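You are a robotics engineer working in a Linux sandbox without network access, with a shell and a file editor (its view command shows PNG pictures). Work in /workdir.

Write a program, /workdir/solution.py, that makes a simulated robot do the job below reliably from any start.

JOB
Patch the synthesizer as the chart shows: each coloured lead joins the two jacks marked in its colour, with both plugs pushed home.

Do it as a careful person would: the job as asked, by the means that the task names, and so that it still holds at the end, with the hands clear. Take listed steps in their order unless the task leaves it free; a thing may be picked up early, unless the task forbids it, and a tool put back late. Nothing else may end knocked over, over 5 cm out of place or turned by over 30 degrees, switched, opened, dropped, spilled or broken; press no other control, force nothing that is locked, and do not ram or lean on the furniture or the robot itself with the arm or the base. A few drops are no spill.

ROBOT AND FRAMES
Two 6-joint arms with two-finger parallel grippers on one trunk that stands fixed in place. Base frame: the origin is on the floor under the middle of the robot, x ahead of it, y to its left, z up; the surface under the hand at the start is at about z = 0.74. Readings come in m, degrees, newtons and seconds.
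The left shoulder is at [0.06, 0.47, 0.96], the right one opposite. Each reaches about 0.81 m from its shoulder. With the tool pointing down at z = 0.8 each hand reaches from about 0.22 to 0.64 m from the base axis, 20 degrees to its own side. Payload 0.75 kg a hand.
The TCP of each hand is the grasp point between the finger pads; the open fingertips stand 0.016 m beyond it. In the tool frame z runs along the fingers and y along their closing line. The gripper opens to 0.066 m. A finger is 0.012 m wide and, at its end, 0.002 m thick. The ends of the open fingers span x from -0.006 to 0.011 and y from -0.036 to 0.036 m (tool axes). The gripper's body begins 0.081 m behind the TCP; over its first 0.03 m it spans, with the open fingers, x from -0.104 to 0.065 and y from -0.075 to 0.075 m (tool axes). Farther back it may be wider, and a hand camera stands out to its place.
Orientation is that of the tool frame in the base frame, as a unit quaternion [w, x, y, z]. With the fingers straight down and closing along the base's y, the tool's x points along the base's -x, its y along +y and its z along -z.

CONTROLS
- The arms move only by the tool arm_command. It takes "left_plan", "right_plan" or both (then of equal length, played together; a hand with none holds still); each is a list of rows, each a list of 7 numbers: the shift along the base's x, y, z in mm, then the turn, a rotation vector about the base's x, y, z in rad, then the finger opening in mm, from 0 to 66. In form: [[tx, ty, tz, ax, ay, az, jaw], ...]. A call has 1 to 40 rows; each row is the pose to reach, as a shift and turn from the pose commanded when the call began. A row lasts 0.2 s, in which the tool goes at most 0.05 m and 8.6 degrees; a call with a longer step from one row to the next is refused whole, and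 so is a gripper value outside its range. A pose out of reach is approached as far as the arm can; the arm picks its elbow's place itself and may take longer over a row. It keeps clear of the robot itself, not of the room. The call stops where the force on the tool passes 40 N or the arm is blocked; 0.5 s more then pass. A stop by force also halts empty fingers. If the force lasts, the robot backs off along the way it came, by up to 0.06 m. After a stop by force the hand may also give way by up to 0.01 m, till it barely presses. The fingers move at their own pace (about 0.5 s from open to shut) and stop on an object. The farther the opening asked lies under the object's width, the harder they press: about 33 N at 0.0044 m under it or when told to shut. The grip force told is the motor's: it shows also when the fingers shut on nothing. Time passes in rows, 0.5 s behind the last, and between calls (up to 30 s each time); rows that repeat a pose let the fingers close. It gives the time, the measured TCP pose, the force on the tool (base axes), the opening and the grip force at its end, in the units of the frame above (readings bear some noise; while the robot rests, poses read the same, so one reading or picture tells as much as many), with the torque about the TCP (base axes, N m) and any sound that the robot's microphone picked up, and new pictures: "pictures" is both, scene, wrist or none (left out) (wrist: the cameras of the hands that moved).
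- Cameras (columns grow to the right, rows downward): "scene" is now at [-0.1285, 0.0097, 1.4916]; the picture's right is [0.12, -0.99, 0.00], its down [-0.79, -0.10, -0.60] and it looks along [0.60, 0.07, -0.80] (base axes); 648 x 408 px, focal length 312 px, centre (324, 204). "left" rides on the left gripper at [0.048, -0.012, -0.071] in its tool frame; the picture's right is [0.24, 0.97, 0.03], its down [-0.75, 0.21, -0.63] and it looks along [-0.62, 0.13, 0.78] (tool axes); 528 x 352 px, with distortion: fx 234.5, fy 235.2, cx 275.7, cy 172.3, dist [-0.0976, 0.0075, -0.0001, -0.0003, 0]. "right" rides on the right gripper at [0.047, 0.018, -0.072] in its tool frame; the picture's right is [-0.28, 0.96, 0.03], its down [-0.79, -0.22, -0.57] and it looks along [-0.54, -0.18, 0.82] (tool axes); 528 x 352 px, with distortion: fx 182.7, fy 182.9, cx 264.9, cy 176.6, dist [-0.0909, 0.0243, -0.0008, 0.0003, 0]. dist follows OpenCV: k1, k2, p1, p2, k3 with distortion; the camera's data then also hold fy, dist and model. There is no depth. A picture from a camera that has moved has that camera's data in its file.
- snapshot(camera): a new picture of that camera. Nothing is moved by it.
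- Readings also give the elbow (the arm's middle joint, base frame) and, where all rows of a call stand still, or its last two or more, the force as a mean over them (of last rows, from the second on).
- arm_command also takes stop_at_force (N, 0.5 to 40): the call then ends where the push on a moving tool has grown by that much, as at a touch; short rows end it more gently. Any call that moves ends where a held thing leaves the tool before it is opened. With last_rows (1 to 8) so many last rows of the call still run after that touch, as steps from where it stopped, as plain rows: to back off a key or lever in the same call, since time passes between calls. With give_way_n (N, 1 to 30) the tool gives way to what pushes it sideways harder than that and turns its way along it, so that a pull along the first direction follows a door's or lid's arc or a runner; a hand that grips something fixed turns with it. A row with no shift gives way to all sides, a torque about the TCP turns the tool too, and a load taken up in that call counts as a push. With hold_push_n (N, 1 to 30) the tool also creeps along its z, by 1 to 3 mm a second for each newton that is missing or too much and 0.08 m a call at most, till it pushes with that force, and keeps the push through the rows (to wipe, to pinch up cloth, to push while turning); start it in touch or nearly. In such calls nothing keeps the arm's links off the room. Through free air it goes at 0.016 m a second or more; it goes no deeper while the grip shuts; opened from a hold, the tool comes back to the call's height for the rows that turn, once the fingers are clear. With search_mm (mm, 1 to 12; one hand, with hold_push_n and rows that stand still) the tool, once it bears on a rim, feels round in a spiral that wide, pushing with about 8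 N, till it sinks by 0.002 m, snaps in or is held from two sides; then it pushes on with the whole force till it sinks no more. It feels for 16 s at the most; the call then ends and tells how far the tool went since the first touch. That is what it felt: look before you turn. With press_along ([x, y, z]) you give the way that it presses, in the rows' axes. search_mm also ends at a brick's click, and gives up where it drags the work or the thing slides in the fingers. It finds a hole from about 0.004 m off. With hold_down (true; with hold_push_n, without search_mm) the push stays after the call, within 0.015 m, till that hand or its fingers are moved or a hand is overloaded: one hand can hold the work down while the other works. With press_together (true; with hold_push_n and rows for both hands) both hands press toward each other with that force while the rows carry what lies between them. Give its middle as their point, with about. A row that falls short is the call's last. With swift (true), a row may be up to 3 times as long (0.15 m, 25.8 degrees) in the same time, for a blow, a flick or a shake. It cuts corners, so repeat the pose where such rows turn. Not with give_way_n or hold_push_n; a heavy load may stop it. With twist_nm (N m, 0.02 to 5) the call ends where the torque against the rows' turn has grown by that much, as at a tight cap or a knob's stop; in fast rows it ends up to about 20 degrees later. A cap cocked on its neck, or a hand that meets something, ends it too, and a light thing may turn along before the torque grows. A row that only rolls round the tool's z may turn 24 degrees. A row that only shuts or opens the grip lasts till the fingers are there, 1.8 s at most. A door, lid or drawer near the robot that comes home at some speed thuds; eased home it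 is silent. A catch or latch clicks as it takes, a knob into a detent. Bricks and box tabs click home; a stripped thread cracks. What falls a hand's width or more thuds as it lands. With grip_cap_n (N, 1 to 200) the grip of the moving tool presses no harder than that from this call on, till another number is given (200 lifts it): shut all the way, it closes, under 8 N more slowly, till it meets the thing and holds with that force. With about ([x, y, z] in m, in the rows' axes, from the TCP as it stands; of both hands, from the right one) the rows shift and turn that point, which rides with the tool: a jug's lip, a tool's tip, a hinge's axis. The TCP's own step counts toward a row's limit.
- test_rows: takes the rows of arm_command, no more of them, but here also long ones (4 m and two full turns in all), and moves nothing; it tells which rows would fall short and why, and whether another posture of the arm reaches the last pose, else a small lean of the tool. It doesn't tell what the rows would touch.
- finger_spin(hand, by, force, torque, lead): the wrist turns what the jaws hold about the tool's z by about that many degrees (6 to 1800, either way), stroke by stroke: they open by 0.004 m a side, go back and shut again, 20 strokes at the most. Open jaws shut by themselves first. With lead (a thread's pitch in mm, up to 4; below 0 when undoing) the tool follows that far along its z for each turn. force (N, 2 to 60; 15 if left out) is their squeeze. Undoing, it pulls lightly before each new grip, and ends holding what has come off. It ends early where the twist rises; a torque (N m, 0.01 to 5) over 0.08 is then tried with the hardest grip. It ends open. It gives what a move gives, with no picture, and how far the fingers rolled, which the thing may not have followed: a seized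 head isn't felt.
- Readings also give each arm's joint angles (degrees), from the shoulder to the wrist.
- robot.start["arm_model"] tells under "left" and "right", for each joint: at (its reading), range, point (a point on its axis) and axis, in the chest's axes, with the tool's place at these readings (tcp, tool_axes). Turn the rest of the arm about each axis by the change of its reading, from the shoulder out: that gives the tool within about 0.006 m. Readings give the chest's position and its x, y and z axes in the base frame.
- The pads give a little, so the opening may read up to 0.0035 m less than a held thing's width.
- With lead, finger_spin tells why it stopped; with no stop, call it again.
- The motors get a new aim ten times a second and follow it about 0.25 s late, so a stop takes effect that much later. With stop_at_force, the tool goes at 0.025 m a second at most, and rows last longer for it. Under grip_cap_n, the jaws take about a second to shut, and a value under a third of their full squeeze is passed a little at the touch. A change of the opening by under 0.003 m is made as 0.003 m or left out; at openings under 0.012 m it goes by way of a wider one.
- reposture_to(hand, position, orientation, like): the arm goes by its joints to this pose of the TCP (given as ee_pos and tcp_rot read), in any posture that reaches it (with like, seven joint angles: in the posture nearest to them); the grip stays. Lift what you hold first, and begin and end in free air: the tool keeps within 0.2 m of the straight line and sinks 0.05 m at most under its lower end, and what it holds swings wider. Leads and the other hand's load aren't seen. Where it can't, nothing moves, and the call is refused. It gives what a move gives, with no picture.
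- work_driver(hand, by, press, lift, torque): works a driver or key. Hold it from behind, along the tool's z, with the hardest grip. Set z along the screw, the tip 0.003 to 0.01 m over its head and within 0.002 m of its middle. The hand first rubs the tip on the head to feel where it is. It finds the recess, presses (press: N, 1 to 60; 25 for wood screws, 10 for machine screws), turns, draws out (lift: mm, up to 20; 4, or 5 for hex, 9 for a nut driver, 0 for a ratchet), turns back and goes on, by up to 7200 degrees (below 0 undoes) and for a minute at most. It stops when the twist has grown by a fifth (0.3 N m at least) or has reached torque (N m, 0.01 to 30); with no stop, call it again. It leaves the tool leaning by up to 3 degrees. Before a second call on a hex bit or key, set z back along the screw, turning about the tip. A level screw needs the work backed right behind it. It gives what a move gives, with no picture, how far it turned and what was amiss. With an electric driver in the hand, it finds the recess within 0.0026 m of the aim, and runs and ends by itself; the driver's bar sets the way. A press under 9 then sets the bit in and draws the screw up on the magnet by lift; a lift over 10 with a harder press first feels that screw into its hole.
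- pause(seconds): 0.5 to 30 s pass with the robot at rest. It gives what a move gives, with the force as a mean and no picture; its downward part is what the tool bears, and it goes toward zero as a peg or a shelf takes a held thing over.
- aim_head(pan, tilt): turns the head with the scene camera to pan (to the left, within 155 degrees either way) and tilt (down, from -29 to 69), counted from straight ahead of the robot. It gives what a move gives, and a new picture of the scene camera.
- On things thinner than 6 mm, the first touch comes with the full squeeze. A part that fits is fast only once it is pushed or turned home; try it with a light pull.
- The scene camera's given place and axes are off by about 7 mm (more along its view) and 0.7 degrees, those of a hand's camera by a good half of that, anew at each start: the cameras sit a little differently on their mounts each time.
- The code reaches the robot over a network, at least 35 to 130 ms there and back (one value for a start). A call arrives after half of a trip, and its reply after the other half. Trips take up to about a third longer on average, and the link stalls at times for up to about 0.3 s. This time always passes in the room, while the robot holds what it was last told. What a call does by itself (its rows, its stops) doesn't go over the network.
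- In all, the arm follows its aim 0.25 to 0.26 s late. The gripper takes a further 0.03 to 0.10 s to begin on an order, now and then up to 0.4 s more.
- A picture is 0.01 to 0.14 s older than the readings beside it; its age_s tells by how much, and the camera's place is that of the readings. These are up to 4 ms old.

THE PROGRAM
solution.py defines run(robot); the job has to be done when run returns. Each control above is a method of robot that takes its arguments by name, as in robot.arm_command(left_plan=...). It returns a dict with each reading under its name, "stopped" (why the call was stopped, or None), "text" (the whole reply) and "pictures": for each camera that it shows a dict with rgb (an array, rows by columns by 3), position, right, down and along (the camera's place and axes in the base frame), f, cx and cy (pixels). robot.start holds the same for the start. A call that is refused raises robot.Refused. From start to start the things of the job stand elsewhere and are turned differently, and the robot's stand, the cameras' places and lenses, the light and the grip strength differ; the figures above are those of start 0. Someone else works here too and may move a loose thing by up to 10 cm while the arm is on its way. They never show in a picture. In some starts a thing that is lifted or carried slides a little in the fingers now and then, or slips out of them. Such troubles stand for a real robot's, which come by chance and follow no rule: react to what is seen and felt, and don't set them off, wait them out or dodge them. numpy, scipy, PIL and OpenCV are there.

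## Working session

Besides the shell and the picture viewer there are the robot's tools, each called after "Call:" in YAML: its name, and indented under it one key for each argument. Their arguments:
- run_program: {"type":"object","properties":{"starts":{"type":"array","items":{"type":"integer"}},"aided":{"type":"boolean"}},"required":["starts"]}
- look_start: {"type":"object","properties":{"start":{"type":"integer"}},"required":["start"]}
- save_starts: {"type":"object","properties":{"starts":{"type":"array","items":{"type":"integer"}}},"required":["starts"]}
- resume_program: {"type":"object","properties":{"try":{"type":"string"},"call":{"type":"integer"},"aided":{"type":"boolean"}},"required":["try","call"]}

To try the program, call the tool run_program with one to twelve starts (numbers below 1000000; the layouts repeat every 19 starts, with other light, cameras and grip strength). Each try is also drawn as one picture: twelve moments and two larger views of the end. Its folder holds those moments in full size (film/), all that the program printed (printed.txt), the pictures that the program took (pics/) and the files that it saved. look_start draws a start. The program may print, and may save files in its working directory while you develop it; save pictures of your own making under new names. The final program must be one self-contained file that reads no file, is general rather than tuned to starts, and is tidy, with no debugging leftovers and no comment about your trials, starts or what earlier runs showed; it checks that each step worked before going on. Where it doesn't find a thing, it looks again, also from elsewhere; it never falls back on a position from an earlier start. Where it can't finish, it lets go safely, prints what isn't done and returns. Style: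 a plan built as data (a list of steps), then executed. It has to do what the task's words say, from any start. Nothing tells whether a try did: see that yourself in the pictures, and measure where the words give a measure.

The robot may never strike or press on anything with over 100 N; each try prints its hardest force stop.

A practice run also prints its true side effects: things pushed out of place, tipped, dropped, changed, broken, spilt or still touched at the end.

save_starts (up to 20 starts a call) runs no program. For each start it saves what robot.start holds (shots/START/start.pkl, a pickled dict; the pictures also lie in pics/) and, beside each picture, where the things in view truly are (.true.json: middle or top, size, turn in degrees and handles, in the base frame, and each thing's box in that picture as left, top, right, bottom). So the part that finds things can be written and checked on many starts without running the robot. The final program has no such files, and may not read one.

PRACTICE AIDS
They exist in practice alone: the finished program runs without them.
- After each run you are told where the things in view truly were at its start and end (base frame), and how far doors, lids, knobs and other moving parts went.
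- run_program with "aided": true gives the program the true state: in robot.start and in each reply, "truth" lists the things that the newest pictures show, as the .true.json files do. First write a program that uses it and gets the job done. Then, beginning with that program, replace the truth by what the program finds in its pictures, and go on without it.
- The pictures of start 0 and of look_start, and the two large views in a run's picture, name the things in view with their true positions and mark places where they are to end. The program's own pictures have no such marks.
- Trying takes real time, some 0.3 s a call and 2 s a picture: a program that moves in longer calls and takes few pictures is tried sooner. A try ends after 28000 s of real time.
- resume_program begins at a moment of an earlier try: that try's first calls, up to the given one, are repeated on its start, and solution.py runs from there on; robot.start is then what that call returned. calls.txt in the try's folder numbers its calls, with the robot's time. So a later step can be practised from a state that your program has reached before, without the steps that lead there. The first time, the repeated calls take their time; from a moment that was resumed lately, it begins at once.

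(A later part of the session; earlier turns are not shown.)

Call:
run_program:
  starts: [32,36,56,20,25,26,28,29,30,33,34,35]

```text
start 32: the program ran to its end; ended at 3474 s after 2160 calls; force stops 5, the hardest at 40 N; side effects: none; picture: runs/036_start32/film.png
truly, at the start (base frame, m): red patch lead middle [0.419, -0.272, 0.748]; red plug middle [0.388, -0.173, 0.752], turned 125.0 degrees; red plug middle [0.428, -0.155, 0.752], turned 168.0 degrees; orange patch lead middle [0.321, 0.441, 0.748]; orange plug middle [0.348, 0.338, 0.752], turned 7.0 degrees; orange plug middle [0.366, 0.343, 0.752], turned -171.0 degrees; yellow patch lead middle [0.248, 0.314, 0.751]; yellow plug middle [0.268, 0.192, 0.753], turned -161.0 degrees; yellow plug middle [0.274, 0.248, 0.752], turned 153.0 degrees; green patch lead middle [0.438, 0.471, 0.75]; green plug middle [0.46, 0.355, 0.752], turned 11.0 degrees; green plug middle [0.49, 0.385, 0.752], turned 10.0 degrees; teal patch lead middle [0.549, 0.494, 0.748]; teal plug middle [0.529, 0.391, 0.752], turned -176.0 degrees; teal plug middle [0.58, 0.379, 0.752], turned 162.0 degrees; blue patch lead middle [0.518, -0.284, 0.748]
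truly, at the end (base frame, m): red patch lead middle [0.44, 0.209, 0.831]; red plug middle [0.412, 0.144, 0.806], turned -97.0 degrees; orange patch lead middle [0.418, 0.167, 0.834]; orange plug middle [0.342, 0.201, 0.806], turned 172.0 degrees; orange plug middle [0.427, 0.107, 0.806], turned 157.0 degrees; yellow patch lead middle [0.429, 0.13, 0.834]; yellow plug middle [0.372, 0.127, 0.806], turned -60.0 degrees; green patch lead middle [0.413, 0.078, 0.836]; green plug middle [0.332, 0.111, 0.806], turned 156.0 degrees; green plug middle [0.442, 0.07, 0.806], turned 172.0 degrees; teal patch lead middle [0.447, 0.033, 0.853]; teal plug middle [0.387, 0.091, 0.806], turned 116.0 degrees; teal plug middle [0.417, 0.017, 0.807], turned -174.0 degrees; blue patch lead middle [0.379, 0.11, 0.85]; blue plug middle [0.347, 0.074, 0.806], turned 84.0 degrees; blue plug middle [0.402, 0.054, 0.806], turned -60.0 degrees

start 36: the program ran to its end; ended at 3167 s after 2022 calls; force stops 0; side effects: none; picture: runs/036_start36/film.png
truly, at the start (base frame, m): red patch lead middle [0.379, -0.323, 0.749]; red plug middle [0.321, -0.227, 0.753], turned 105.0 degrees; red plug middle [0.377, -0.211, 0.753], turned 108.0 degrees; orange patch lead middle [0.249, 0.446, 0.749]; orange plug middle [0.259, 0.334, 0.753], turned -180.0 degrees; orange plug middle [0.294, 0.343, 0.753], turned 30.0 degrees; yellow patch lead middle [0.303, 0.341, 0.75]; yellow plug middle [0.3, 0.229, 0.753], turned 7.0 degrees; yellow plug middle [0.336, 0.232, 0.753], turned 7.0 degrees; green patch lead middle [0.48, 0.439, 0.749]; green plug middle [0.482, 0.325, 0.753], turned 178.0 degrees; green plug middle [0.536, 0.343, 0.753], turned -174.0 degrees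; teal patch lead middle [0.62, 0.462, 0.749]; teal plug middle [0.6, 0.351, 0.753], turned 8.0 degrees; teal plug middle [0.635, 0.351, 0.753], turned 48.0 degrees; blue patch lead middle [0.476, -0.302, 0.749]
truly, at the end (base frame, m): red patch lead middle [0.429, 0.168, 0.83]; red plug middle [0.435, 0.142, 0.809], turned -104.0 degrees; red plug middle [0.411, 0.221, 0.809], turned 87.0 degrees; orange patch lead middle [0.422, 0.143, 0.831]; orange plug middle [0.368, 0.208, 0.809], turned 125.0 degrees; orange plug middle [0.448, 0.102, 0.809], turned 147.0 degrees; yellow patch lead middle [0.372, 0.159, 0.853]; yellow plug middle [0.423, 0.182, 0.81], turned 108.0 degrees; yellow plug middle [0.368, 0.181, 0.813], turned 98.0 degrees; green patch lead middle [0.428, 0.134, 0.845]; green plug middle [0.46, 0.063, 0.809], turned 159.0 degrees; green plug middle [0.348, 0.115, 0.809], turned 125.0 degrees; teal patch lead middle [0.423, 0.026, 0.835]; teal plug middle [0.404, 0.089, 0.809], turned 125.0 degrees; teal plug middle [0.428, 0.01, 0.809], turned 117.0 degrees; blue patch lead middle [0.412, 0.039, 0.838]

start 56: the program ran to its end; ended at 2398 s after 1664 calls; force stops 0; side effects: none; picture: runs/036_start56/film.png
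truly, at the start (base frame, m): red patch lead middle [0.425, -0.17, 0.751]; red plug middle [0.469, -0.064, 0.755], turned 142.0 degrees; red plug middle [0.503, -0.092, 0.755], turned 141.0 degrees; orange patch lead middle [0.305, 0.499, 0.751]; orange plug middle [0.301, 0.386, 0.755], turned 17.0 degrees; orange plug middle [0.326, 0.392, 0.755], turned -180.0 degrees; yellow patch lead middle [0.246, 0.456, 0.751]; yellow plug middle [0.209, 0.353, 0.755], turned 0.0 degrees; yellow plug middle [0.269, 0.34, 0.755], turned 26.0 degrees; green patch lead middle [0.453, 0.548, 0.751]; green plug middle [0.437, 0.443, 0.755], turned 4.0 degrees; green plug middle [0.464, 0.433, 0.755], turned 173.0 degrees; teal patch lead middle [0.581, 0.506, 0.751]; teal plug middle [0.566, 0.398, 0.755], turned 17.0 degrees; teal plug middle [0.657, 0.407, 0.755], turned -159.0 degrees; blue patch lead middle [0.513, -0.211, 0.751]
truly, at the end (base frame, m): red patch lead middle [0.484, 0.284, 0.827]; red plug middle [0.444, 0.302, 0.81], turned 78.0 degrees; orange patch lead middle [0.467, 0.233, 0.848]; orange plug middle [0.4, 0.293, 0.81], turned 94.0 degrees; yellow patch lead middle [0.476, 0.199, 0.854]; green patch lead middle [0.436, 0.214, 0.862]; green plug middle [0.479, 0.144, 0.81], turned 162.0 degrees; green plug middle [0.375, 0.204, 0.81], turned 112.0 degrees; teal patch lead middle [0.442, 0.104, 0.833]; teal plug middle [0.444, 0.095, 0.81], turned 103.0 degrees; blue patch lead middle [0.416, 0.19, 0.861]; blue plug middle [0.383, 0.164, 0.81], turned 99.0 degrees; blue plug middle [0.435, 0.134, 0.811], turned -79.0 degrees; purple patch lead middle [0.452, 0.153, 0.865]; purple plug middle [0.392, 0.125, 0.81], turned 90.0 degrees; purple plug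 middle [0.488, 0.104, 0.81], turned -34.0 degrees

start 20: the program ran to its end; ended at 2094 s after 1383 calls; force stops 0; side effects: none; picture: runs/036_start20/film.png
truly, at the start (base frame, m): red patch lead middle [0.263, -0.35, 0.745]; red plug middle [0.302, -0.251, 0.749], turned -33.0 degrees; red plug middle [0.328, -0.253, 0.749], turned 129.0 degrees; orange patch lead middle [0.38, 0.383, 0.747]; orange plug middle [0.333, 0.262, 0.749], turned -165.0 degrees; orange plug middle [0.358, 0.314, 0.749], turned 122.0 degrees; yellow patch lead middle [0.297, 0.457, 0.745]; yellow plug middle [0.292, 0.339, 0.749], turned 11.0 degrees; yellow plug middle [0.317, 0.353, 0.749], turned -2.0 degrees; green patch lead middle [0.519, 0.397, 0.745]; green plug middle [0.502, 0.27, 0.749], turned -19.0 degrees; green plug middle [0.499, 0.326, 0.749], turned 149.0 degrees; teal patch lead middle [0.592, 0.413, 0.745]; teal plug middle [0.603, 0.291, 0.749], turned -179.0 degrees; teal plug middle [0.681, 0.341, 0.749], turned 56.0 degrees; blue patch lead middle [0.43, -0.323, 0.745]
truly, at the end (base frame, m): red patch lead middle [0.503, 0.153, 0.828]; red plug middle [0.467, 0.19, 0.807], turned 81.0 degrees; red plug middle [0.458, 0.105, 0.806], turned -107.0 degrees; orange patch lead middle [0.469, 0.121, 0.831]; orange plug middle [0.421, 0.195, 0.806], turned 115.0 degrees; orange plug middle [0.454, 0.063, 0.806], turned 122.0 degrees; yellow patch lead middle [0.48, 0.096, 0.843]; yellow plug middle [0.412, 0.111, 0.807], turned 78.0 degrees; yellow plug middle [0.463, 0.148, 0.806], turned 72.0 degrees; green patch lead middle [0.405, 0.028, 0.833]; green plug middle [0.366, 0.116, 0.806], turned 128.0 degrees; green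 plug middle [0.449, 0.021, 0.806], turned -149.0 degrees; teal patch lead middle [0.434, -0.009, 0.833]; teal plug middle [0.408, 0.068, 0.806], turned 110.0 degrees; teal plug middle [0.398, -0.016, 0.806], turned 103.0 degrees; blue patch lead middle [0.406, 0.072, 0.859]

start 25: the program ran to its end; ended at 1640 s after 1190 calls; force stops 0; side effects: none; picture: runs/036_start25/film.png
truly, at the start (base frame, m): red patch lead middle [0.449, -0.342, 0.739]; red plug middle [0.407, -0.229, 0.743], turned -174.0 degrees; red plug middle [0.477, -0.231, 0.743], turned 176.0 degrees; orange patch lead middle [0.453, 0.454, 0.741]; orange plug middle [0.403, 0.357, 0.743], turned 168.0 degrees; orange plug middle [0.442, 0.334, 0.743], turned 169.0 degrees; yellow patch lead middle [0.348, 0.415, 0.742]; yellow plug middle [0.292, 0.299, 0.744], turned -161.0 degrees; yellow plug middle [0.316, 0.346, 0.743], turned 114.0 degrees; green patch lead middle [0.572, 0.447, 0.739]; green plug middle [0.536, 0.345, 0.743], turned 6.0 degrees; green plug middle [0.585, 0.326, 0.743], turned 173.0 degrees; teal patch lead middle [0.658, 0.366, 0.739]; teal plug middle [0.664, 0.248, 0.743], turned 19.0 degrees; teal plug middle [0.731, 0.275, 0.743], turned -167.0 degrees; blue patch lead middle [0.663, -0.227, 0.739]
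truly, at the end (base frame, m): red patch lead middle [0.473, 0.137, 0.829]; red plug middle [0.48, 0.102, 0.803], turned -89.0 degrees; red plug middle [0.478, 0.189, 0.803], turned 63.0 degrees; orange patch lead middle [0.463, 0.11, 0.83]; orange plug middle [0.43, 0.188, 0.803], turned 104.0 degrees; orange plug middle [0.481, 0.058, 0.803], turned 107.0 degrees; yellow patch lead middle [0.473, 0.108, 0.834]; yellow plug middle [0.479, 0.146, 0.803], turned 84.0 degrees; yellow plug middle [0.432, 0.101, 0.803], turned 91.0 degrees; green patch lead middle [0.473, 0.08, 0.855]; green plug middle [0.482, 0.015, 0.803], turned 126.0 degrees; green plug middle [0.384, 0.1, 0.803], turned -41.0 degrees; teal patch lead middle [0.488, 0.009, 0.847]; teal plug middle [0.435, -0.03, 0.803], turned 103.0 degrees; teal plug middle [0.433, 0.058, 0.803], turned -49.0 degrees; blue patch lead middle [0.427, 0.073, 0.861]

start 26: the program ran to its end; ended at 3627 s after 2253 calls; force stops 1, the hardest at 40 N; side effects: none; picture: runs/036_start26/film.png
truly, at the start (base frame, m): red patch lead middle [0.375, -0.244, 0.736]; red plug middle [0.328, -0.148, 0.74], turned 14.0 degrees; red plug middle [0.365, -0.126, 0.74], turned 21.0 degrees; orange patch lead middle [0.399, 0.492, 0.736]; orange plug middle [0.365, 0.392, 0.74], turned 174.0 degrees; orange plug middle [0.405, 0.37, 0.74], turned 142.0 degrees; yellow patch lead middle [0.317, 0.464, 0.736]; yellow plug middle [0.276, 0.357, 0.74], turned 2.0 degrees; yellow plug middle [0.348, 0.348, 0.74], turned 14.0 degrees; green patch lead middle [0.543, 0.489, 0.736]; green plug middle [0.507, 0.389, 0.74], turned 172.0 degrees; green plug middle [0.531, 0.372, 0.74], turned 159.0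 degrees; teal patch lead middle [0.689, 0.413, 0.736]; teal plug middle [0.578, 0.386, 0.74], turned -27.0 degrees; teal plug middle [0.614, 0.319, 0.74], turned 128.0 degrees; blue patch lead middle [0.44, -0.265, 0.736]
truly, at the end (base frame, m): red patch lead middle [0.486, 0.242, 0.828]; red plug middle [0.445, 0.261, 0.799], turned 76.0 degrees; red plug middle [0.459, 0.176, 0.8], turned -88.0 degrees; orange patch lead middle [0.311, 0.226, 0.781]; orange plug middle [0.399, 0.254, 0.799], turned 136.0 degrees; yellow patch lead middle [0.462, 0.149, 0.838]; yellow plug middle [0.412, 0.169, 0.799], turned 72.0 degrees; yellow plug middle [0.452, 0.219, 0.799], turned 77.0 degrees; green patch lead middle [0.478, 0.2, 0.819]; green plug middle [0.366, 0.162, 0.799], turned 128.0 degrees; teal patch lead middle [0.438, 0.061, 0.882]; teal plug middle [0.432, 0.042, 0.8], turned 92.0 degrees; teal plug middle [0.419, 0.127, 0.799], turned 123.0 degrees; blue patch lead middle [0.41, 0.142, 0.858]; blue plug middle [0.372, 0.12, 0.799], turned 82.0 degrees; blue plug middle [0.425, 0.084, 0.799], turned -71.0 degrees

start 28: the program ran to its end; ended at 2713 s after 1768 calls; force stops 0; side effects: none; picture: runs/036_start28/film.png
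truly, at the start (base frame, m): red patch lead middle [0.405, -0.299, 0.738]; red plug middle [0.411, -0.187, 0.742], turned 164.0 degrees; red plug middle [0.446, -0.195, 0.742], turned 149.0 degrees; orange patch lead middle [0.437, 0.441, 0.741]; orange plug middle [0.398, 0.382, 0.742], turned -3.0 degrees; orange plug middle [0.39, 0.319, 0.742], turned -50.0 degrees; yellow patch lead middle [0.323, 0.455, 0.738]; yellow plug middle [0.312, 0.344, 0.742], turned 171.0 degrees; yellow plug middle [0.374, 0.349, 0.741], turned -170.0 degrees; green patch lead middle [0.591, 0.482, 0.738]; green plug middle [0.556, 0.376, 0.742], turned 16.0 degrees; green plug middle [0.591, 0.37, 0.742], turned 163.0 degrees; teal patch lead middle [0.669, 0.46, 0.738]; teal plug middle [0.618, 0.347, 0.742], turned -10.0 degrees; teal plug middle [0.728, 0.358, 0.742], turned 61.0 degrees; blue patch lead middle [0.509, -0.266, 0.738]
truly, at the end (base frame, m): red patch lead middle [0.549, 0.188, 0.822]; red plug middle [0.518, 0.24, 0.797], turned 71.0 degrees; red plug middle [0.512, 0.159, 0.797], turned -146.0 degrees; orange patch lead middle [0.517, 0.191, 0.841]; orange plug middle [0.509, 0.118, 0.797], turned 94.0 degrees; orange plug middle [0.473, 0.244, 0.797], turned 128.0 degrees; yellow patch lead middle [0.517, 0.138, 0.836]; yellow plug middle [0.515, 0.2, 0.797], turned 86.0 degrees; yellow plug middle [0.467, 0.162, 0.797], turned 29.0 degrees; green patch lead middle [0.337, 0.141, 0.764]; green plug middle [0.422, 0.165, 0.797], turned 110.0 degrees; green plug middle [0.267, 0.124, 0.669], turned 26.0 degrees; teal patch lead middle [0.461, 0.051, 0.82]; teal plug middle [0.464, 0.121, 0.797], turned 99.0 degrees; teal plug middle [0.458, 0.039,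 0.798], turned 69.0 degrees; blue patch lead middle [0.477, 0.138, 0.848]

start 29: the program ran to its end; ended at 1587 s after 1149 calls; force stops 0; side effects: none; picture: runs/036_start29/film.png
truly, at the start (base frame, m): red patch lead middle [0.365, -0.384, 0.746]; red plug middle [0.324, -0.276, 0.75], turned 27.0 degrees; red plug middle [0.37, -0.27, 0.75], turned 11.0 degrees; orange patch lead middle [0.247, 0.36, 0.746]; orange plug middle [0.242, 0.245, 0.75], turned 36.0 degrees; orange plug middle [0.277, 0.249, 0.75], turned 40.0 degrees; yellow patch lead middle [0.302, 0.458, 0.746]; yellow plug middle [0.25, 0.356, 0.75], turned 163.0 degrees; yellow plug middle [0.286, 0.345, 0.75], turned 8.0 degrees; green patch lead middle [0.518, 0.426, 0.746]; green plug middle [0.47, 0.319, 0.75], turned 2.0 degrees; green plug middle [0.561, 0.31, 0.75], turned -176.0 degrees; teal patch lead middle [0.606, 0.391, 0.746]; teal plug middle [0.607, 0.285, 0.75], turned 27.0 degrees; teal plug middle [0.649, 0.279, 0.75], turned 19.0 degrees; blue patch lead middle [0.407, -0.301, 0.746]
truly, at the end (base frame, m): red patch lead middle [0.437, 0.131, 0.833]; red plug middle [0.435, 0.102, 0.81], turned -112.0 degrees; red plug middle [0.439, 0.189, 0.809], turned 70.0 degrees; orange patch lead middle [0.455, 0.136, 0.84]; orange plug middle [0.432, 0.058, 0.809], turned 135.0 degrees; orange plug middle [0.391, 0.192, 0.809], turned 125.0 degrees; yellow patch lead middle [0.424, 0.099, 0.838]; yellow plug middle [0.437, 0.145, 0.809], turned 152.0 degrees; yellow plug middle [0.386, 0.104, 0.809], turned 50.0 degrees; green patch lead middle [0.407, 0.089, 0.852]; green plug middle [0.338, 0.106, 0.809], turned -33.0 degrees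; green plug middle [0.43, 0.014, 0.809], turned 121.0 degrees; teal patch lead middle [0.433, 0.012, 0.85]; teal plug middle [0.38, -0.027, 0.809], turned 107.0 degrees; teal plug middle [0.384, 0.06, 0.809], turned -51.0 degrees; blue patch lead middle [0.39, 0.078, 0.852]

start 30: the program ran to its end; ended at 4412 s after 2927 calls; force stops 4, the hardest at 48 N; side effects: none; picture: runs/036_start30/film.png
truly, at the start (base frame, m): red patch lead middle [0.269, -0.227, 0.737]; red plug middle [0.217, -0.124, 0.742], turned 30.0 degrees; red plug middle [0.252, -0.114, 0.742], turned 172.0 degrees; orange patch lead middle [0.293, 0.408, 0.738]; orange plug middle [0.284, 0.294, 0.741], turned 2.0 degrees; orange plug middle [0.32, 0.296, 0.741], turned 9.0 degrees; yellow patch lead middle [0.256, 0.403, 0.738]; yellow plug middle [0.202, 0.302, 0.741], turned -19.0 degrees; yellow plug middle [0.234, 0.29, 0.741], turned -16.0 degrees; green patch lead middle [0.428, 0.413, 0.737]; green plug middle [0.425, 0.299, 0.742], turned 25.0 degrees; green plug middle [0.46, 0.303, 0.742], turned 178.0 degrees; teal patch lead middle [0.558, 0.428, 0.737]; teal plug middle [0.499, 0.299, 0.741], turned -7.0 degrees; teal plug middle [0.6, 0.344, 0.742], turned 161.0 degrees; blue patch lead middle [0.382, -0.31, 0.737]
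truly, at the end (base frame, m): red patch lead middle [0.405, 0.148, 0.821]; red plug middle [0.418, 0.115, 0.802], turned -127.0 degrees; red plug middle [0.413, 0.204, 0.802], turned 78.0 degrees; orange patch lead middle [0.355, 0.112, 0.836]; orange plug middle [0.364, 0.201, 0.802], turned 117.0 degrees; orange plug middle [0.421, 0.07, 0.802], turned -179.0 degrees; yellow patch lead middle [0.379, 0.141, 0.823]; yellow plug middle [0.355, 0.155, 0.808], turned -169.0 degrees; yellow plug middle [0.416, 0.159, 0.803], turned 80.0 degrees; green patch lead middle [0.387, 0.091, 0.842]; green plug middle [0.321, 0.109, 0.802], turned 21.0 degrees; green plug middle [0.424, 0.026, 0.802], turned 120.0 degrees; teal patch lead middle [0.302, -0.022, 0.789]; teal plug middle [0.282, -0.008, 0.742], turned -19.0 degrees; teal plug middle [0.378, -0.022, 0.802], turned 103.0 degrees; blue patch lead middle [0.369, 0.072, 0.85]

start 33: the program ran to its end; ended at 1884 s after 1291 calls; force stops 0; side effects: none; picture: runs/036_start33/film.png
truly, at the start (base frame, m): red patch lead middle [0.358, -0.356, 0.751]; red plug middle [0.343, -0.242, 0.754], turned 2.0 degrees; red plug middle [0.374, -0.251, 0.754], turned 0.0 degrees; orange patch lead middle [0.479, 0.408, 0.752]; orange plug middle [0.359, 0.432, 0.754], turned 102.0 degrees; orange plug middle [0.42, 0.287, 0.754], turned 162.0 degrees; yellow patch lead middle [0.325, 0.335, 0.75]; yellow plug middle [0.345, 0.209, 0.754], turned -167.0 degrees; yellow plug middle [0.394, 0.263, 0.754], turned -161.0 degrees; green patch lead middle [0.598, 0.403, 0.75]; green plug middle [0.564, 0.296, 0.754], turned -8.0 degrees; green plug middle [0.598, 0.291, 0.754], turned 165.0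 degrees; teal patch lead middle [0.673, 0.378, 0.75]; teal plug middle [0.669, 0.266, 0.754], turned 168.0 degrees; teal plug middle [0.738, 0.28, 0.754], turned 72.0 degrees; blue patch lead middle [0.408, -0.36, 0.752]
truly, at the end (base frame, m): red patch lead middle [0.591, 0.126, 0.841]; red plug middle [0.544, 0.166, 0.811], turned 87.0 degrees; red plug middle [0.538, 0.084, 0.81], turned -154.0 degrees; orange patch lead middle [0.56, 0.123, 0.855]; orange plug middle [0.535, 0.043, 0.81], turned 92.0 degrees; orange plug middle [0.499, 0.169, 0.81], turned 78.0 degrees; yellow patch lead middle [0.564, 0.075, 0.873]; yellow plug middle [0.493, 0.087, 0.81], turned 85.0 degrees; yellow plug middle [0.541, 0.125, 0.811], turned 80.0 degrees; green patch lead middle [0.517, 0.049, 0.857]; green plug middle [0.532, 0.002, 0.81], turned 124.0 degrees; green plug middle [0.448, 0.09, 0.811], turned -172.0 degrees; teal patch lead middle [0.481, -0.031, 0.837]; teal plug middle [0.49, 0.046, 0.81], turned 124.0 degrees; teal plug middle [0.485, -0.036, 0.81], turned 102.0 degrees; blue patch lead middle [0.43, 0.001, 0.839]

start 34: the program ran to its end; ended at 3046 s after 2110 calls; force stops 1, the hardest at 40 N; side effects: patch red a is still touched; picture: runs/036_start34/film.png
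truly, at the start (base frame, m): red patch lead middle [0.316, -0.223, 0.738]; red plug middle [0.304, -0.11, 0.74], turned -1.0 degrees; red plug middle [0.338, -0.119, 0.74], turned -5.0 degrees; orange patch lead middle [0.313, 0.367, 0.74]; orange plug middle [0.251, 0.271, 0.74], turned -27.0 degrees; orange plug middle [0.276, 0.273, 0.74], turned -35.0 degrees; yellow patch lead middle [0.368, 0.562, 0.737]; yellow plug middle [0.262, 0.493, 0.74], turned -41.0 degrees; yellow plug middle [0.35, 0.456, 0.74], turned 134.0 degrees; green patch lead middle [0.583, 0.33, 0.737]; green plug middle [0.573, 0.227, 0.74], turned 18.0 degrees; green plug middle [0.631, 0.219, 0.74], turned -170.0 degrees; teal patch lead middle [0.639, 0.533, 0.737]; teal plug middle [0.594, 0.429, 0.74], turned 1.0 degrees; teal plug middle [0.639, 0.425, 0.74], turned 1.0 degrees; blue patch lead middle [0.365, -0.219, 0.738]
truly, at the end (base frame, m): red patch lead middle [0.273, 0.154, 0.826]; red plug middle [0.162, 0.134, 0.853], turned -100.0 degrees; red plug middle [0.296, 0.258, 0.794], turned 114.0 degrees; orange patch lead middle [0.343, 0.239, 0.84]; orange plug middle [0.356, 0.157, 0.795], turned 139.0 degrees; orange plug middle [0.259, 0.236, 0.794], turned -175.0 degrees; yellow patch lead middle [0.249, 0.214, 0.821]; yellow plug middle [0.246, 0.241, 0.797], turned 92.0 degrees; yellow plug middle [0.328, 0.145, 0.809], turned 79.0 degrees; green patch lead middle [0.317, 0.111, 0.817]; green plug middle [0.262, 0.147, 0.795], turned 27.0 degrees; green plug middle [0.376, 0.123, 0.794], turned 162.0 degrees; teal patch lead middle [0.384, 0.099, 0.818]; teal plug middle [0.319, 0.135, 0.794], turned 143.0 degrees; teal plug middle [0.359, 0.067, 0.794],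 turned 126.0 degrees; blue patch lead middle [0.273, 0.137, 0.83]

start 35: the program ran to its end; ended at 2614 s after 1742 calls; force stops 0; side effects: none; picture: runs/036_start35/film.png
truly, at the start (base frame, m): red patch lead middle [0.388, -0.322, 0.737]; red plug middle [0.368, -0.211, 0.741], turned 22.0 degrees; red plug middle [0.404, -0.21, 0.741], turned 170.0 degrees; orange patch lead middle [0.356, 0.485, 0.737]; orange plug middle [0.317, 0.379, 0.741], turned 38.0 degrees; orange plug middle [0.355, 0.371, 0.741], turned 165.0 degrees; yellow patch lead middle [0.224, 0.416, 0.737]; yellow plug middle [0.246, 0.301, 0.741], turned -164.0 degrees; yellow plug middle [0.292, 0.328, 0.741], turned -156.0 degrees; green patch lead middle [0.519, 0.455, 0.737]; green plug middle [0.472, 0.352, 0.741], turned -180.0 degrees; green plug middle [0.534, 0.341, 0.741], turned 156.0 degrees; teal patch lead middle [0.611, 0.433, 0.737]; teal plug middle [0.574, 0.327, 0.741], turned -1.0 degrees; teal plug middle [0.609, 0.321, 0.741], turned 38.0 degrees; blue patch lead middle [0.443, -0.335, 0.737]
truly, at the end (base frame, m): red patch lead middle [0.416, 0.158, 0.822]; red plug middle [0.451, 0.191, 0.798], turned 66.0 degrees; red plug middle [0.465, 0.108, 0.799], turned -101.0 degrees; orange patch lead middle [0.374, 0.123, 0.806]; orange plug middle [0.405, 0.183, 0.798], turned 41.0 degrees; orange plug middle [0.318, 0.157, 0.741], turned -15.0 degrees; yellow patch lead middle [0.49, 0.106, 0.834]; yellow plug middle [0.42, 0.1, 0.798], turned 92.0 degrees; yellow plug middle [0.458, 0.15, 0.798], turned 71.0 degrees; green patch lead middle [0.461, 0.092, 0.857]; green plug middle [0.375, 0.092, 0.798], turned -20.0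 degrees; green plug middle [0.48, 0.026, 0.798], turned 129.0 degrees; teal patch lead middle [0.485, 0.021, 0.852]; teal plug middle [0.442, -0.023, 0.798], turned 121.0 degrees; teal plug middle [0.428, 0.059, 0.798], turned -42.0 degrees; blue patch lead middle [0.444, 0.076, 0.853]
```

```bash
cd /workdir && python sm.py 36
```

```text
start20 
  red: P74 H90 C102 Il118.. H141 Il153.. 
  orange: P183 H199 H209 C221 Il237.. H261 Il273.. 
  yellow: P303 H319 H329 C341 Il357.. H380 Il392.. 
  green: P422 H438 H448 C460 Il476.. H498 <left hand missed plug> H507 Il519.. 
  teal: P548 H564 H574 C586 Il602bb.. H662 Il674.. 
  blue: P701 H717 C729 Il745.. H766 Il778.. 
  purple: P808 H824 H834 C846 Ir862.. H885 Ir897.. 
  pink: P929 H945 H955 C967 Ir983.. H1008 Ir1020.. 
  white: P1051 H1067 C1079 Ir1095 S1099 <white plug does not find its jack> Ir1102 S1106 <white plug does not find its jack> H1110 C1122 <left hand does not see white plug> C1128 <left hand does not see white plug> C1134 <left hand does not see white plug> C1140 <left hand does not see white plug> Ir1144 S1148 <white plug does not find its jack> Ir1151 S1155 <white plug does not find its jack> Ir1158 S1162 <white plug does not find its jack> H1165 <left hand does not see white plug> H1168 H1178 Ir1190 S1194 <white plug does not find its jack> Ir1197 S1201 <white plug does not find its jack> D1204 <GAVE UP white> P1211 H1231 H1241 H1253 <left hand does not see white plug> H1256 <left arm cannot go straight there> H1259 <left arm cannot go straight there> D1262 P1269 <white plug is no longer where it was seen> P1284 H1304 H1314 C1326 <left hand does not see white plug> C1330 <left hand does not see white plug> C1334 <left hand does not see white plug> C1338 <left hand missed plug> Ir1358 S1362 <white plug does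 not find its jack> H1365 <left arm cannot go straight there> H1368 <left hand does not see white plug> H1371 <left hand does not see white plug> D1374 <GAVE UP white> <SEATED 16>
start25 
  red: P74 H90 C102 Il118.. H141 Il153bb.. 
  orange: P217 H233 H243 C255 Il271.. H295 Il307.. 
  yellow: P333 H349 H359 C371 Il387.. H412 Il424.. 
  green: P450 H466 C478 Ir510.. H531 Ir543.. 
  teal: P573 H593 C605 Ir621.. H643 Ir655.. 
  blue: P684 <right hand missed plug> P706 H722 H732 C744 Ir760.. H783 Ir795.. 
  purple: P825 H841 H851 C863 Ir879.. H900 Ir912.. 
  pink: P939 H955 H965 C977 Ir993.. H1018 Ir1030.... 
  white: P1075 H1091 C1103 Ir1119.. H1144 Ir1156.. <SEATED 18>
start26 
  red: P74 <a move was stopped: stopped in row 4 (right hand): force on > P85 H101 C113 Il129.. H154 Il166.. 
  orange: P197 H213 H223 C235 Il251.. H275 THUD <a move was stopped: stopped in row 1 (left hand): held thing> P287 <no orange plug was found that can be picked up> P350 <no orange plug was found that can be picked up> P413 <no orange plug was found that can be picked up> P476 <no orange plug was found that can be picked up> <GAVE UP orange> 
  yellow: P539 H555 H565 C577 Il593.. H619 Il631.. 
  green: P657 H673 H683 C695 Il711.. H734 <left hand missed plug> H743 Il755b S783 <green plug does not find its jack> Il786 <a move was stopped: stopped in row 6 (left hand): held thing> P797 <no green plug was found that can be picked up> P856 <no green plug was found that can be picked up> P915 <no green plug was found that can be picked up> P974 <no green plug was found that can be picked up> <GAVE UP green> 
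  teal: P1033 H1049 H1059 C1071 Il1087.. H1111 Il1123.. 
  blue: P1149 H1165 C1177 Il1193.. H1215 Il1227.. 
  purple: P1256 H1272 H1282 C1294 Ir1310.. H1330 Ir1342.. <NOT SNAPPED> S1374 <purple plug does not go home> Ir1377b.. <NOT SNAPPED> S1433 <purple plug does not go home> H1436 <left hand does not see purple plug> H1441 <left hand does not see purple plug> H1446 <left hand does not see purple plug> D1451 P1456 H1480 H1490 Ir1502b.. 
  pink: P1548 H1564 H1574 C1586 Ir1602.. H1623 Ir1635.. 
  white: P1664 H1680 C1692 Ir1708.. H1728 Ir1740.. 
  orange: P1767 <no orange plug was found that can be picked up> P1834 <no orange plug was found that can be picked up> P1897 <no orange plug was found that can be picked up> P1964 <no orange plug was found that can be picked up> <GAVE UP orange> 
  green: P2031 <no green plug was found that can be picked up> P2086 <no green plug was found that can be picked up> P2141 <no green plug was found that can be picked up> P2196 <no green plug was found that can be picked up> <GAVE UP green> <SEATED 16>
start28 
  red: P74 H90 C102 Il118.. H144 Il156.. 
  orange: P182 H210 H220 C232 Il248.. H269 Il281.. 
  yellow: P312 H328 H338 C350 Il366.. H390 Il402... 
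  green: P444 H460 H470 C482 Il498.. H520 <left hand has lost its plug> THUD P533 <no green plug was found that can be picked up> P595 <no green plug was found that can be picked up> P661 <no green plug was found that can be picked up> P727 <no green plug was found that can be picked up> <GAVE UP green> 
  teal: P793 H809 H819 C831 Il847.. H871 Il883bb.. 
  blue: P942 H958 C970 Il986b.. H1029 Il1041bb.. 
  purple: P1106 H1126 C1138 Il1154.. H1177 Il1189bb.. 
  pink: P1253 H1269 H1279 C1291 Ir1307.. H1331 Ir1343.. 
  white: P1371 H1387 C1399 Ir1415.. H1438 Ir1450..... 
  green: P1502 <no green plug was found that can be picked up> P1568 <no green plug was found that can be picked up> P1634 <no green plug was found that can be picked up> P1700 <no green plug was found that can be picked up> <GAVE UP green> <SEATED 17>
start29 
  red: P74 H90 C102 Il118.. H140 Il152bb.. 
  orange: P213 H229 H239 C251 Il267.. H290 Il302.. 
  yellow: P330 H346 H356 C368 Il384.. H409 Il421.. 
  green: P453 H469 C481 Ir497.. H518 Ir530.. 
  teal: P557 H573 C585 Ir601.. H623 Ir635.. 
  blue: P663 H679 H689 C701 Ir717.. H738 Ir750.. 
  purple: P781 H797 H807 C819 Ir835 S839 <purple plug does not find its jack> Ir842b.. H881 Ir893.. 
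  pink: P920 H936 H946 C958 Ir974.. H997 Ir1009.. 
  white: P1037 H1053 C1065 Ir1081.. H1107 Ir1119.. <SEATED 18>
start30 
  red: P74 H90 C102 Il134.. H157 Il169bb.. 
  orange: P230 H246 H256 C268 Il284.. H306 <left hand missed plug> H315 Il327 S334 <orange plug does not find its jack> Il337bb.. 
  yellow: P402 H418 H428 C440 Il456.. H485 Il497.. <NOT SNAPPED> S538 <yellow plug does not go home> Il541bb.. <NOT SNAPPED> S613 <yellow plug does not go home> H616 H626 Il638 <a move was stopped: stopped in row 5 (left hand): held thing> P663 H682 H693 Il706bb.. <NOT SNAPPED> S774 <yellow plug does not go home> Il777bb.. <NOT SNAPPED> S855 <yellow plug does not go home> Il858bb.. <a move was stopped: stopped in row 10 (left hand): force on > <a move was stopped: stopped in row 4 (left hand): force on t> Il920 S927 <yellow plug does not find its jack> H930 <right hand does not see yellow plug> H935 <right hand does not see yellow plug> H940 <right hand does not see yellow plug> D945 P950 H969 H979 Il991bb.. <NOT SNAPPED> S1068 <yellow plug does not go home> Il1071bb...... S1177 <yellow plug does not find its jack> D1180 <GAVE UP yellow> 
  green: P1185 H1201 C1213 Ir1229.. H1257 Ir1269.. <NOT SNAPPED> S1310 <green plug does not go home> Ir1313b S1341 <green plug does not find its jack> H1344 H1354 Ir1366b... 
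  teal: P1426 H1442 C1454 Ir1470.. H1496 Ir1508.. <NOT SNAPPED> S1548 <teal plug does not go home> Ir1551bb.. <NOT SNAPPED> S1627 <teal plug does not go home> H1630 <left hand does not see teal plug> H1635 <left hand does not see teal plug> H1640 <left hand does not see teal plug> D1645 P1650 <something lies in way of teal plug> P1677 <teal plug is no longer where it was seen> P1698 <there is no clear way for right arm> P1757 <there is no clear way for right arm> <GAVE UP teal> 
  blue: P1816 H1832 H1842 C1854 Ir1870.. H1899 Ir1911.. 
  purple: P1945 H1961 H1971 C1983 Ir1999.. H2023 Ir2035 <a move was stopped: stopped in row 14 (left hand): force on > SHED2038 Ir2045bb..... S2127 <purple plug does not find its jack> H2130 H2140 Ir2152b.. 
  pink: P2200 H2236 H2246 C2258 Ir2274.. H2298 Ir2310.. 
  white: P2337 H2357 C2369 Ir2385.. H2409 Ir2421.. 
  yellow: P2453 <no yellow plug was found that can be picked up> P2512 <no yellow plug was found that can be picked up> P2571 <no yellow plug was found that can be picked up> P2630 <no yellow plug was found that can be picked up> <GAVE UP yellow> 
  teal: P2689 <a move was stopped: stopped in row 19 (left hand): force on > P2754 <there is no clear way for right arm> P2811 <there is no clear way for right arm> P2868 <there is no clear way for right arm> <GAVE UP teal> <SEATED 16>
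start32 
  red: P74 H90 C102 Il118.. H143 Il155.. 
  orange: P182 H204 H214 C226 Il242 S246 <orange plug does not find its jack> Il249b.. H287 Il299.. 
  yellow: P330 H346 H356 C368 Il384.. H406 Il418.. <NOT SNAPPED> S456 <yellow plug does not go home> Il459b...... S545 <yellow plug does not find its jack> H548 <right arm cannot go straight there> H551 <right arm cannot go straight there> H554 <right arm cannot go straight there> D557 P562 H585 H595 Il607b.. 
  green: P654 H670 H680 C692 Il708.. H733 Il745.. 
  teal: P776 H792 H802 C814 Il830.. H852 Il864. <a move was stopped: stopped in row 2 (left hand): held thing> P883 <no teal plug was found that can be picked up> P945 H1011 <a move was stopped: stopped in row 4 (left hand): force on t> <a move was stopped: stopped in row 4 (left hand): force on t> H1017 <a move was stopped: stopped in row 5 (left hand): force on t> SHED1019 <a move was stopped: stopped in row 10 (left hand): force on > H1024 <right hand does not see teal plug> D1029 P1034 H1053 H1064 H1077 H1087 Il1099 <left camera does not see jacks> Il1111bb.. S1165 <teal plug does not find its jack> H1168 <right hand does not see teal plug> H1171 <right hand does not see teal plug> H1174 <right hand does not see teal plug> D1177 P1182 H1203 H1213 Il1225 <a move was stopped: stopped in row 14 (right hand): force on> Il1232b S1260 <teal plug does not find its jack> D1263 <GAVE UP teal> 
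  blue: P1268 H1284 C1296 Il1312.. H1337 Il1349bb.. 
  purple: P1413 H1429 H1439 C1451 Ir1467.. H1488 Ir1500.. 
  pink: P1530 H1546 H1556 <right arm cannot go straight there> H1559 <right arm cannot go straight there> H1562 <right arm cannot go straight there> D1567 P1574 H1590 C1602 Ir1618.. H1646 Ir1658.. 
  white: P1684 H1700 <right hand does not see white plug> H1705 <right hand does not see white plug> H1710 <right hand does not see white plug> D1715 P1722 H1742 C1754 <left hand does not see white plug> C1756 <left hand missed plug> C1774 <left hand does not see white plug> C1780 <left hand does not see white plug> Ir1784.. <NOT SNAPPED> S1805 <white plug does not go home> H1808 <left arm cannot go straight there> H1811 <left arm cannot go straight there> H1814 <left arm cannot go straight there> D1817 P1824 H1840 <left hand does not see white plug> D1845 <GAVE UP white> 
  teal: P1852 H1884 H1894 Il1906bb.. 
  white: P1971 H1996 <left hand does not see white plug> H2001 <left hand does not see white plug> H2006 <left hand does not see white plug> D2011 P2018 H2043 <left hand does not see white plug> H2048 <left hand does not see white plug> H2053 <left hand does not see white plug> D2058 P2065 <white plug is no longer where it was seen> P2081 <white plug is no longer where it was seen> P2099 <white plug is no longer where it was seen> P2117 H2142 <left hand does not see white plug> H2145 <left hand does not see white plug> H2148 <left hand does not see white plug> D2151 <GAVE UP white> <SEATED 16>
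start33 
  red: P74 H90 C102 <no posture of arms was found> C104 <no posture of arms was found> C106 Il122.. H146 Il158.. 
  orange: P186 H202 H212 C224 Il240.. H265 Il277.. 
  yellow: P305 H321 H331 C343 Il359b.. H400 Il412.. 
  green: P443 H459 C471 Ir487.. H509 <right arm cannot go straight there> H512 <right arm cannot go straight there> H515 <right arm cannot go straight there> D518 P523 H548 H558 Ir570.. 
  teal: P597 H617 H627 C639 Il655.. H678 Il690.. 
  blue: P718 H734 H744 C756 <no posture of arms was found> C758 Ir774bb.. H835 Ir847.. 
  purple: P878 H894 H904 C916 Ir932.. H954 Ir966.. 
  pink: P992 H1023 H1033 C1045 <left hand does not see pink plug> C1051 Ir1067.. H1089 Ir1101.. 
  white: P1128 <white plug is no longer where it was seen> P1143 <white plug is no longer where it was seen> P1160 <white plug is no longer where it was seen> P1175 H1195 C1207 Ir1223.. H1246 Ir1258.. <SEATED 18>
start34 
  red: P74 H90 C102 Il118.. H141 Il153bb.. 
  orange: P215 H231 H241 C253 Il269.. S283 <orange plug does not find its jack> Il286b.. H328 Il340.. 
  yellow: P368 H384 H394 C406 Il422.. H443 Il455bb.. <NOT SNAPPED> S528 <yellow plug does not go home> Il531bb.. <NOT SNAPPED> <a move was stopped: stopped in row 6 (left hand): force on t> P607 H630 H640 Il652 <left camera does not see jacks> Il664 <left camera does not see jacks> Il676 <left camera does not see jacks> Il688 <left camera does not see jacks> Il700 <left camera does not see jacks> Il712 <left camera does not see jacks> Il724 <left camera does not see jacks> Il736 <left camera does not see jacks> Il748 <left camera does not see jacks> Il760 <left camera does not see jacks> D772 <GAVE UP yellow> 
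  green: P777 H793 H803 C815 Il831.. H854 Il866bb.. 
  teal: P929 H945 H955 C967 Il983.. H1009 Il1021bb.. 
  blue: P1082 H1098 H1108 C1120 Ir1136bb.. H1193 Ir1205bb.. 
  purple: P1268 H1284 H1294 C1306 Ir1322bb.. H1375 Ir1387 <a move was stopped: stopped in row 16 (left hand): arm was b> SHED1389 Ir1396 S1403 <purple plug does not find its jack> Ir1406bb.. <NOT SNAPPED> S1467 <purple plug does not go home> H1470 <left hand does not see purple plug> H1476 <left hand does not see purple plug> H1481 <left hand does not see purple plug> D1486 P1491 H1506 Ir1518b.. 
  pink: P1564 H1580 C1592 Il1608.. H1633 Il1645.. <NOT SNAPPED> S1679 <pink plug does not go home> Il1682b.. 
  white: P1732 H1748 C1760 Ir1776b.. H1817 Ir1829.. 
  yellow: P1855 H1917 H1927 Il1939 <left camera does not see jacks> Il1951 <left camera does not see jacks> Il1963 <left camera does not see jacks> Il1975 <left camera does not see jacks> Il1987 <left camera does not see jacks> Il1999 <left camera does not see jacks> Il2011 S2018 <yellow plug does not find its jack> H2021 H2031 Il2043 <left camera does not see jacks> Il2055 <left camera does not see jacks> Il2067 <left camera does not see jacks> Il2079 <left camera does not see jacks> Il2091 <left camera does not see jacks> D2103 <GAVE UP yellow> <SEATED 17>
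start35 
  red: P74 H90 C102 Il126.. H147 <left hand does not see red plug> H152 <left arm cannot go straight there> H157 <left hand does not see red plug> D160 P165 <red plug is no longer where it was seen> P184 H199 <right hand does not see red plug> H204 <right hand does not see red plug> H209 <right hand does not see red plug> D214 P219 <left hand missed plug> P243 H260 <right arm cannot go straight there> H263 <right arm cannot go straight there> H266 <right arm cannot go straight there> D269 P274 H293 H304 Il317.. 
  orange: P344 H360 H370 C382 Il398bb...... S499 <orange plug does not find its jack> Il502bb.. <NOT SNAPPED> S569 <orange plug does not go home> H573 C585 Il601bb... H672 <there is no clear way for right arm> H674 <there is no clear way for right arm> H674 <there is no clear way for right arm> D674 P679 H698 <right arm cannot go straight there> H701 <right arm cannot go straight there> H704 <right arm cannot go straight there> D707 THUD P712 <there is no clear way for left arm> P726 <there is no clear way for left arm> P740 <there is no clear way for left arm> P754 <there is no clear way for left arm> <GAVE UP orange> 
  yellow: P768 H784 H794 C806 Il822... H857 Il869bb.. 
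  green: P931 H947 C959 Ir975.. H1003 Ir1015.. 
  teal: P1044 H1060 C1072 Ir1088.. H1112 Ir1124... S1167 <teal plug does not find its jack> Ir1170b.. 
  blue: P1213 H1229 H1239 C1251 Ir1267.. H1292 Ir1304.. 
  purple: P1332 H1348 H1358 C1370 Ir1386.. H1410 Ir1422.. 
  pink: P1450 H1466 H1476 C1488 Ir1504.. H1531 Ir1543.. 
  white: P1574 H1594 C1606 Ir1630.. H1652 Ir1664.. 
  orange: P1690 <there is no clear way for left arm> P1704 <there is no clear way for left arm> P1718 <there is no clear way for left arm> P1732 <there is no clear way for left arm> <GAVE UP orange> <SEATED 17>
start36 
  red: P74 H90 C102 Il118.. H143 Il155bb.. 
  orange: P218 H234 H244 C256 Il272.. H297 Il309bb.. 
  yellow: P371 H387 H397 C409 Il425bb.. H485 Il497.. <NOT SNAPPED> S534 <yellow plug does not go home> Il537b.. <NOT SNAPPED> S591 <yellow plug does not go home> H594 <right arm cannot go straight there> H597 <right arm cannot go straight there> H600 <right arm cannot go straight there> D603 P608 H631 H641 Il653b S681 <yellow plug does not find its jack> Il684bb S729 <yellow plug does not find its jack> H732 H742 Il754 S761 <yellow plug does not find its jack> H764 <right hand missed plug> H773 <right hand missed plug> H782 <right hand missed plug> D791 P796 H848 <right hand missed plug> D857 <GAVE UP yellow> 
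  green: P862 H878 H888 C900 Il916.. H939 Il951.. 
  teal: P981 H997 H1007 C1019 Il1035b.. H1077 Il1089bb.. 
  blue: P1153 H1169 C1181 Il1197.. H1223 Il1235bb.. 
  purple: P1295 H1311 H1321 C1333 Ir1349.. H1374 Ir1386.. 
  pink: P1416 H1432 H1442 C1454 Ir1470.. H1493 Ir1505.. 
  white: P1536 H1552 C1564 Ir1580.. H1600 Ir1612.. 
  yellow: P1639 H1691 <right arm cannot go straight there> H1694 <right arm cannot go straight there> H1697 <right arm cannot go straight there> D1700 P1705 <something lies in way of yellow plug> P1763 <no yellow plug was found that can be picked up> P1831 H1854 H1864 Il1876 S1883 <yellow plug does not find its jack> Il1886 S1893 <yellow plug does not find its jack> Il1896b S1924 <yellow plug does not find its jack> H1927 H1937 Il1949 S1956 <yellow plug does not find its jack> Il1959 S1966 <yellow plug does not find its jack> Il1969b. S2007 <yellow plug does not find its jack> H2010 <right hand does not see yellow plug> D2015 <GAVE UP yellow> <SEATED 17>
start56 
  red: P74 H90 C102 Il118.. H141 <left hand missed plug> H150 Il162.. 
  orange: P191 H211 H221 C233 Il249.. H271 <left hand missed plug> H280 <left hand does not see orange plug> H285 Il297 S304 <orange plug does not find its jack> Il307bb.. <NOT SNAPPED> S372 <orange plug does not go home> H375 <right hand missed plug> D384 P389 <orange plug is no longer where it was seen> P414 H437 H447 Il459b.. 
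  yellow: P506 H522 H532 C544 Il560.. H585 Il597.. 
  green: P627 H643 H653 C665 Il681.. H705 Il717.. <NOT SNAPPED> S751 <green plug does not go home> Il754b.. 
  teal: P803 H819 H829 C841 Il857b S882 <teal plug does not find its jack> Il885b.. H927 Il939bb.. 
  blue: P1002 H1018 C1030 Il1046.. H1069 Il1081b.. 
  purple: P1127 <right hand missed plug> P1155 H1175 C1187 Il1211.. H1234 Il1246.. 
  pink: P1278 H1294 C1306 Il1322.. H1345 Il1357bb.. 
  white: P1419 H1435 C1447 <left hand missed plug> C1465 Ir1481 <there is no clear way for right arm> Ir1481 <there is no clear way for right arm> Ir1481 <there is no clear way for right arm> Ir1481 <there is no clear way for right arm> Ir1481 <there is no clear way for right arm> Ir1481 <there is no clear way for right arm> Ir1481 <there is no clear way for right arm> Ir1481 <there is no clear way for right arm> Ir1481 <there is no clear way for right arm> Ir1481 <there is no clear way for right arm> Ir1481 <there is no clear way for right arm> D1482 <GAVE UP white> P1489 H1505 <left hand does not see white plug> H1510 <left hand does not see white plug> H1515 <left hand does not see white plug> D1520 P1527 H1543 H1553 C1565 <left hand does not see white plug> C1569 <left hand missed plug> C1587 Ir1603 S1607 <white plug does not find its jack> Ir1610 S1614 <white plug does not find its jack> H1618 C1630 Ir1646 S1650 <white plug does not find its jack> Ir1653 <right arm cannot go straight there> Ir1654 <there is no clear way for right arm> Ir1654 <there is no clear way for right arm> Ir1654 <there is no clear way for right arm> THUD D1655 <GAVE UP white> <SEATED 16>
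```

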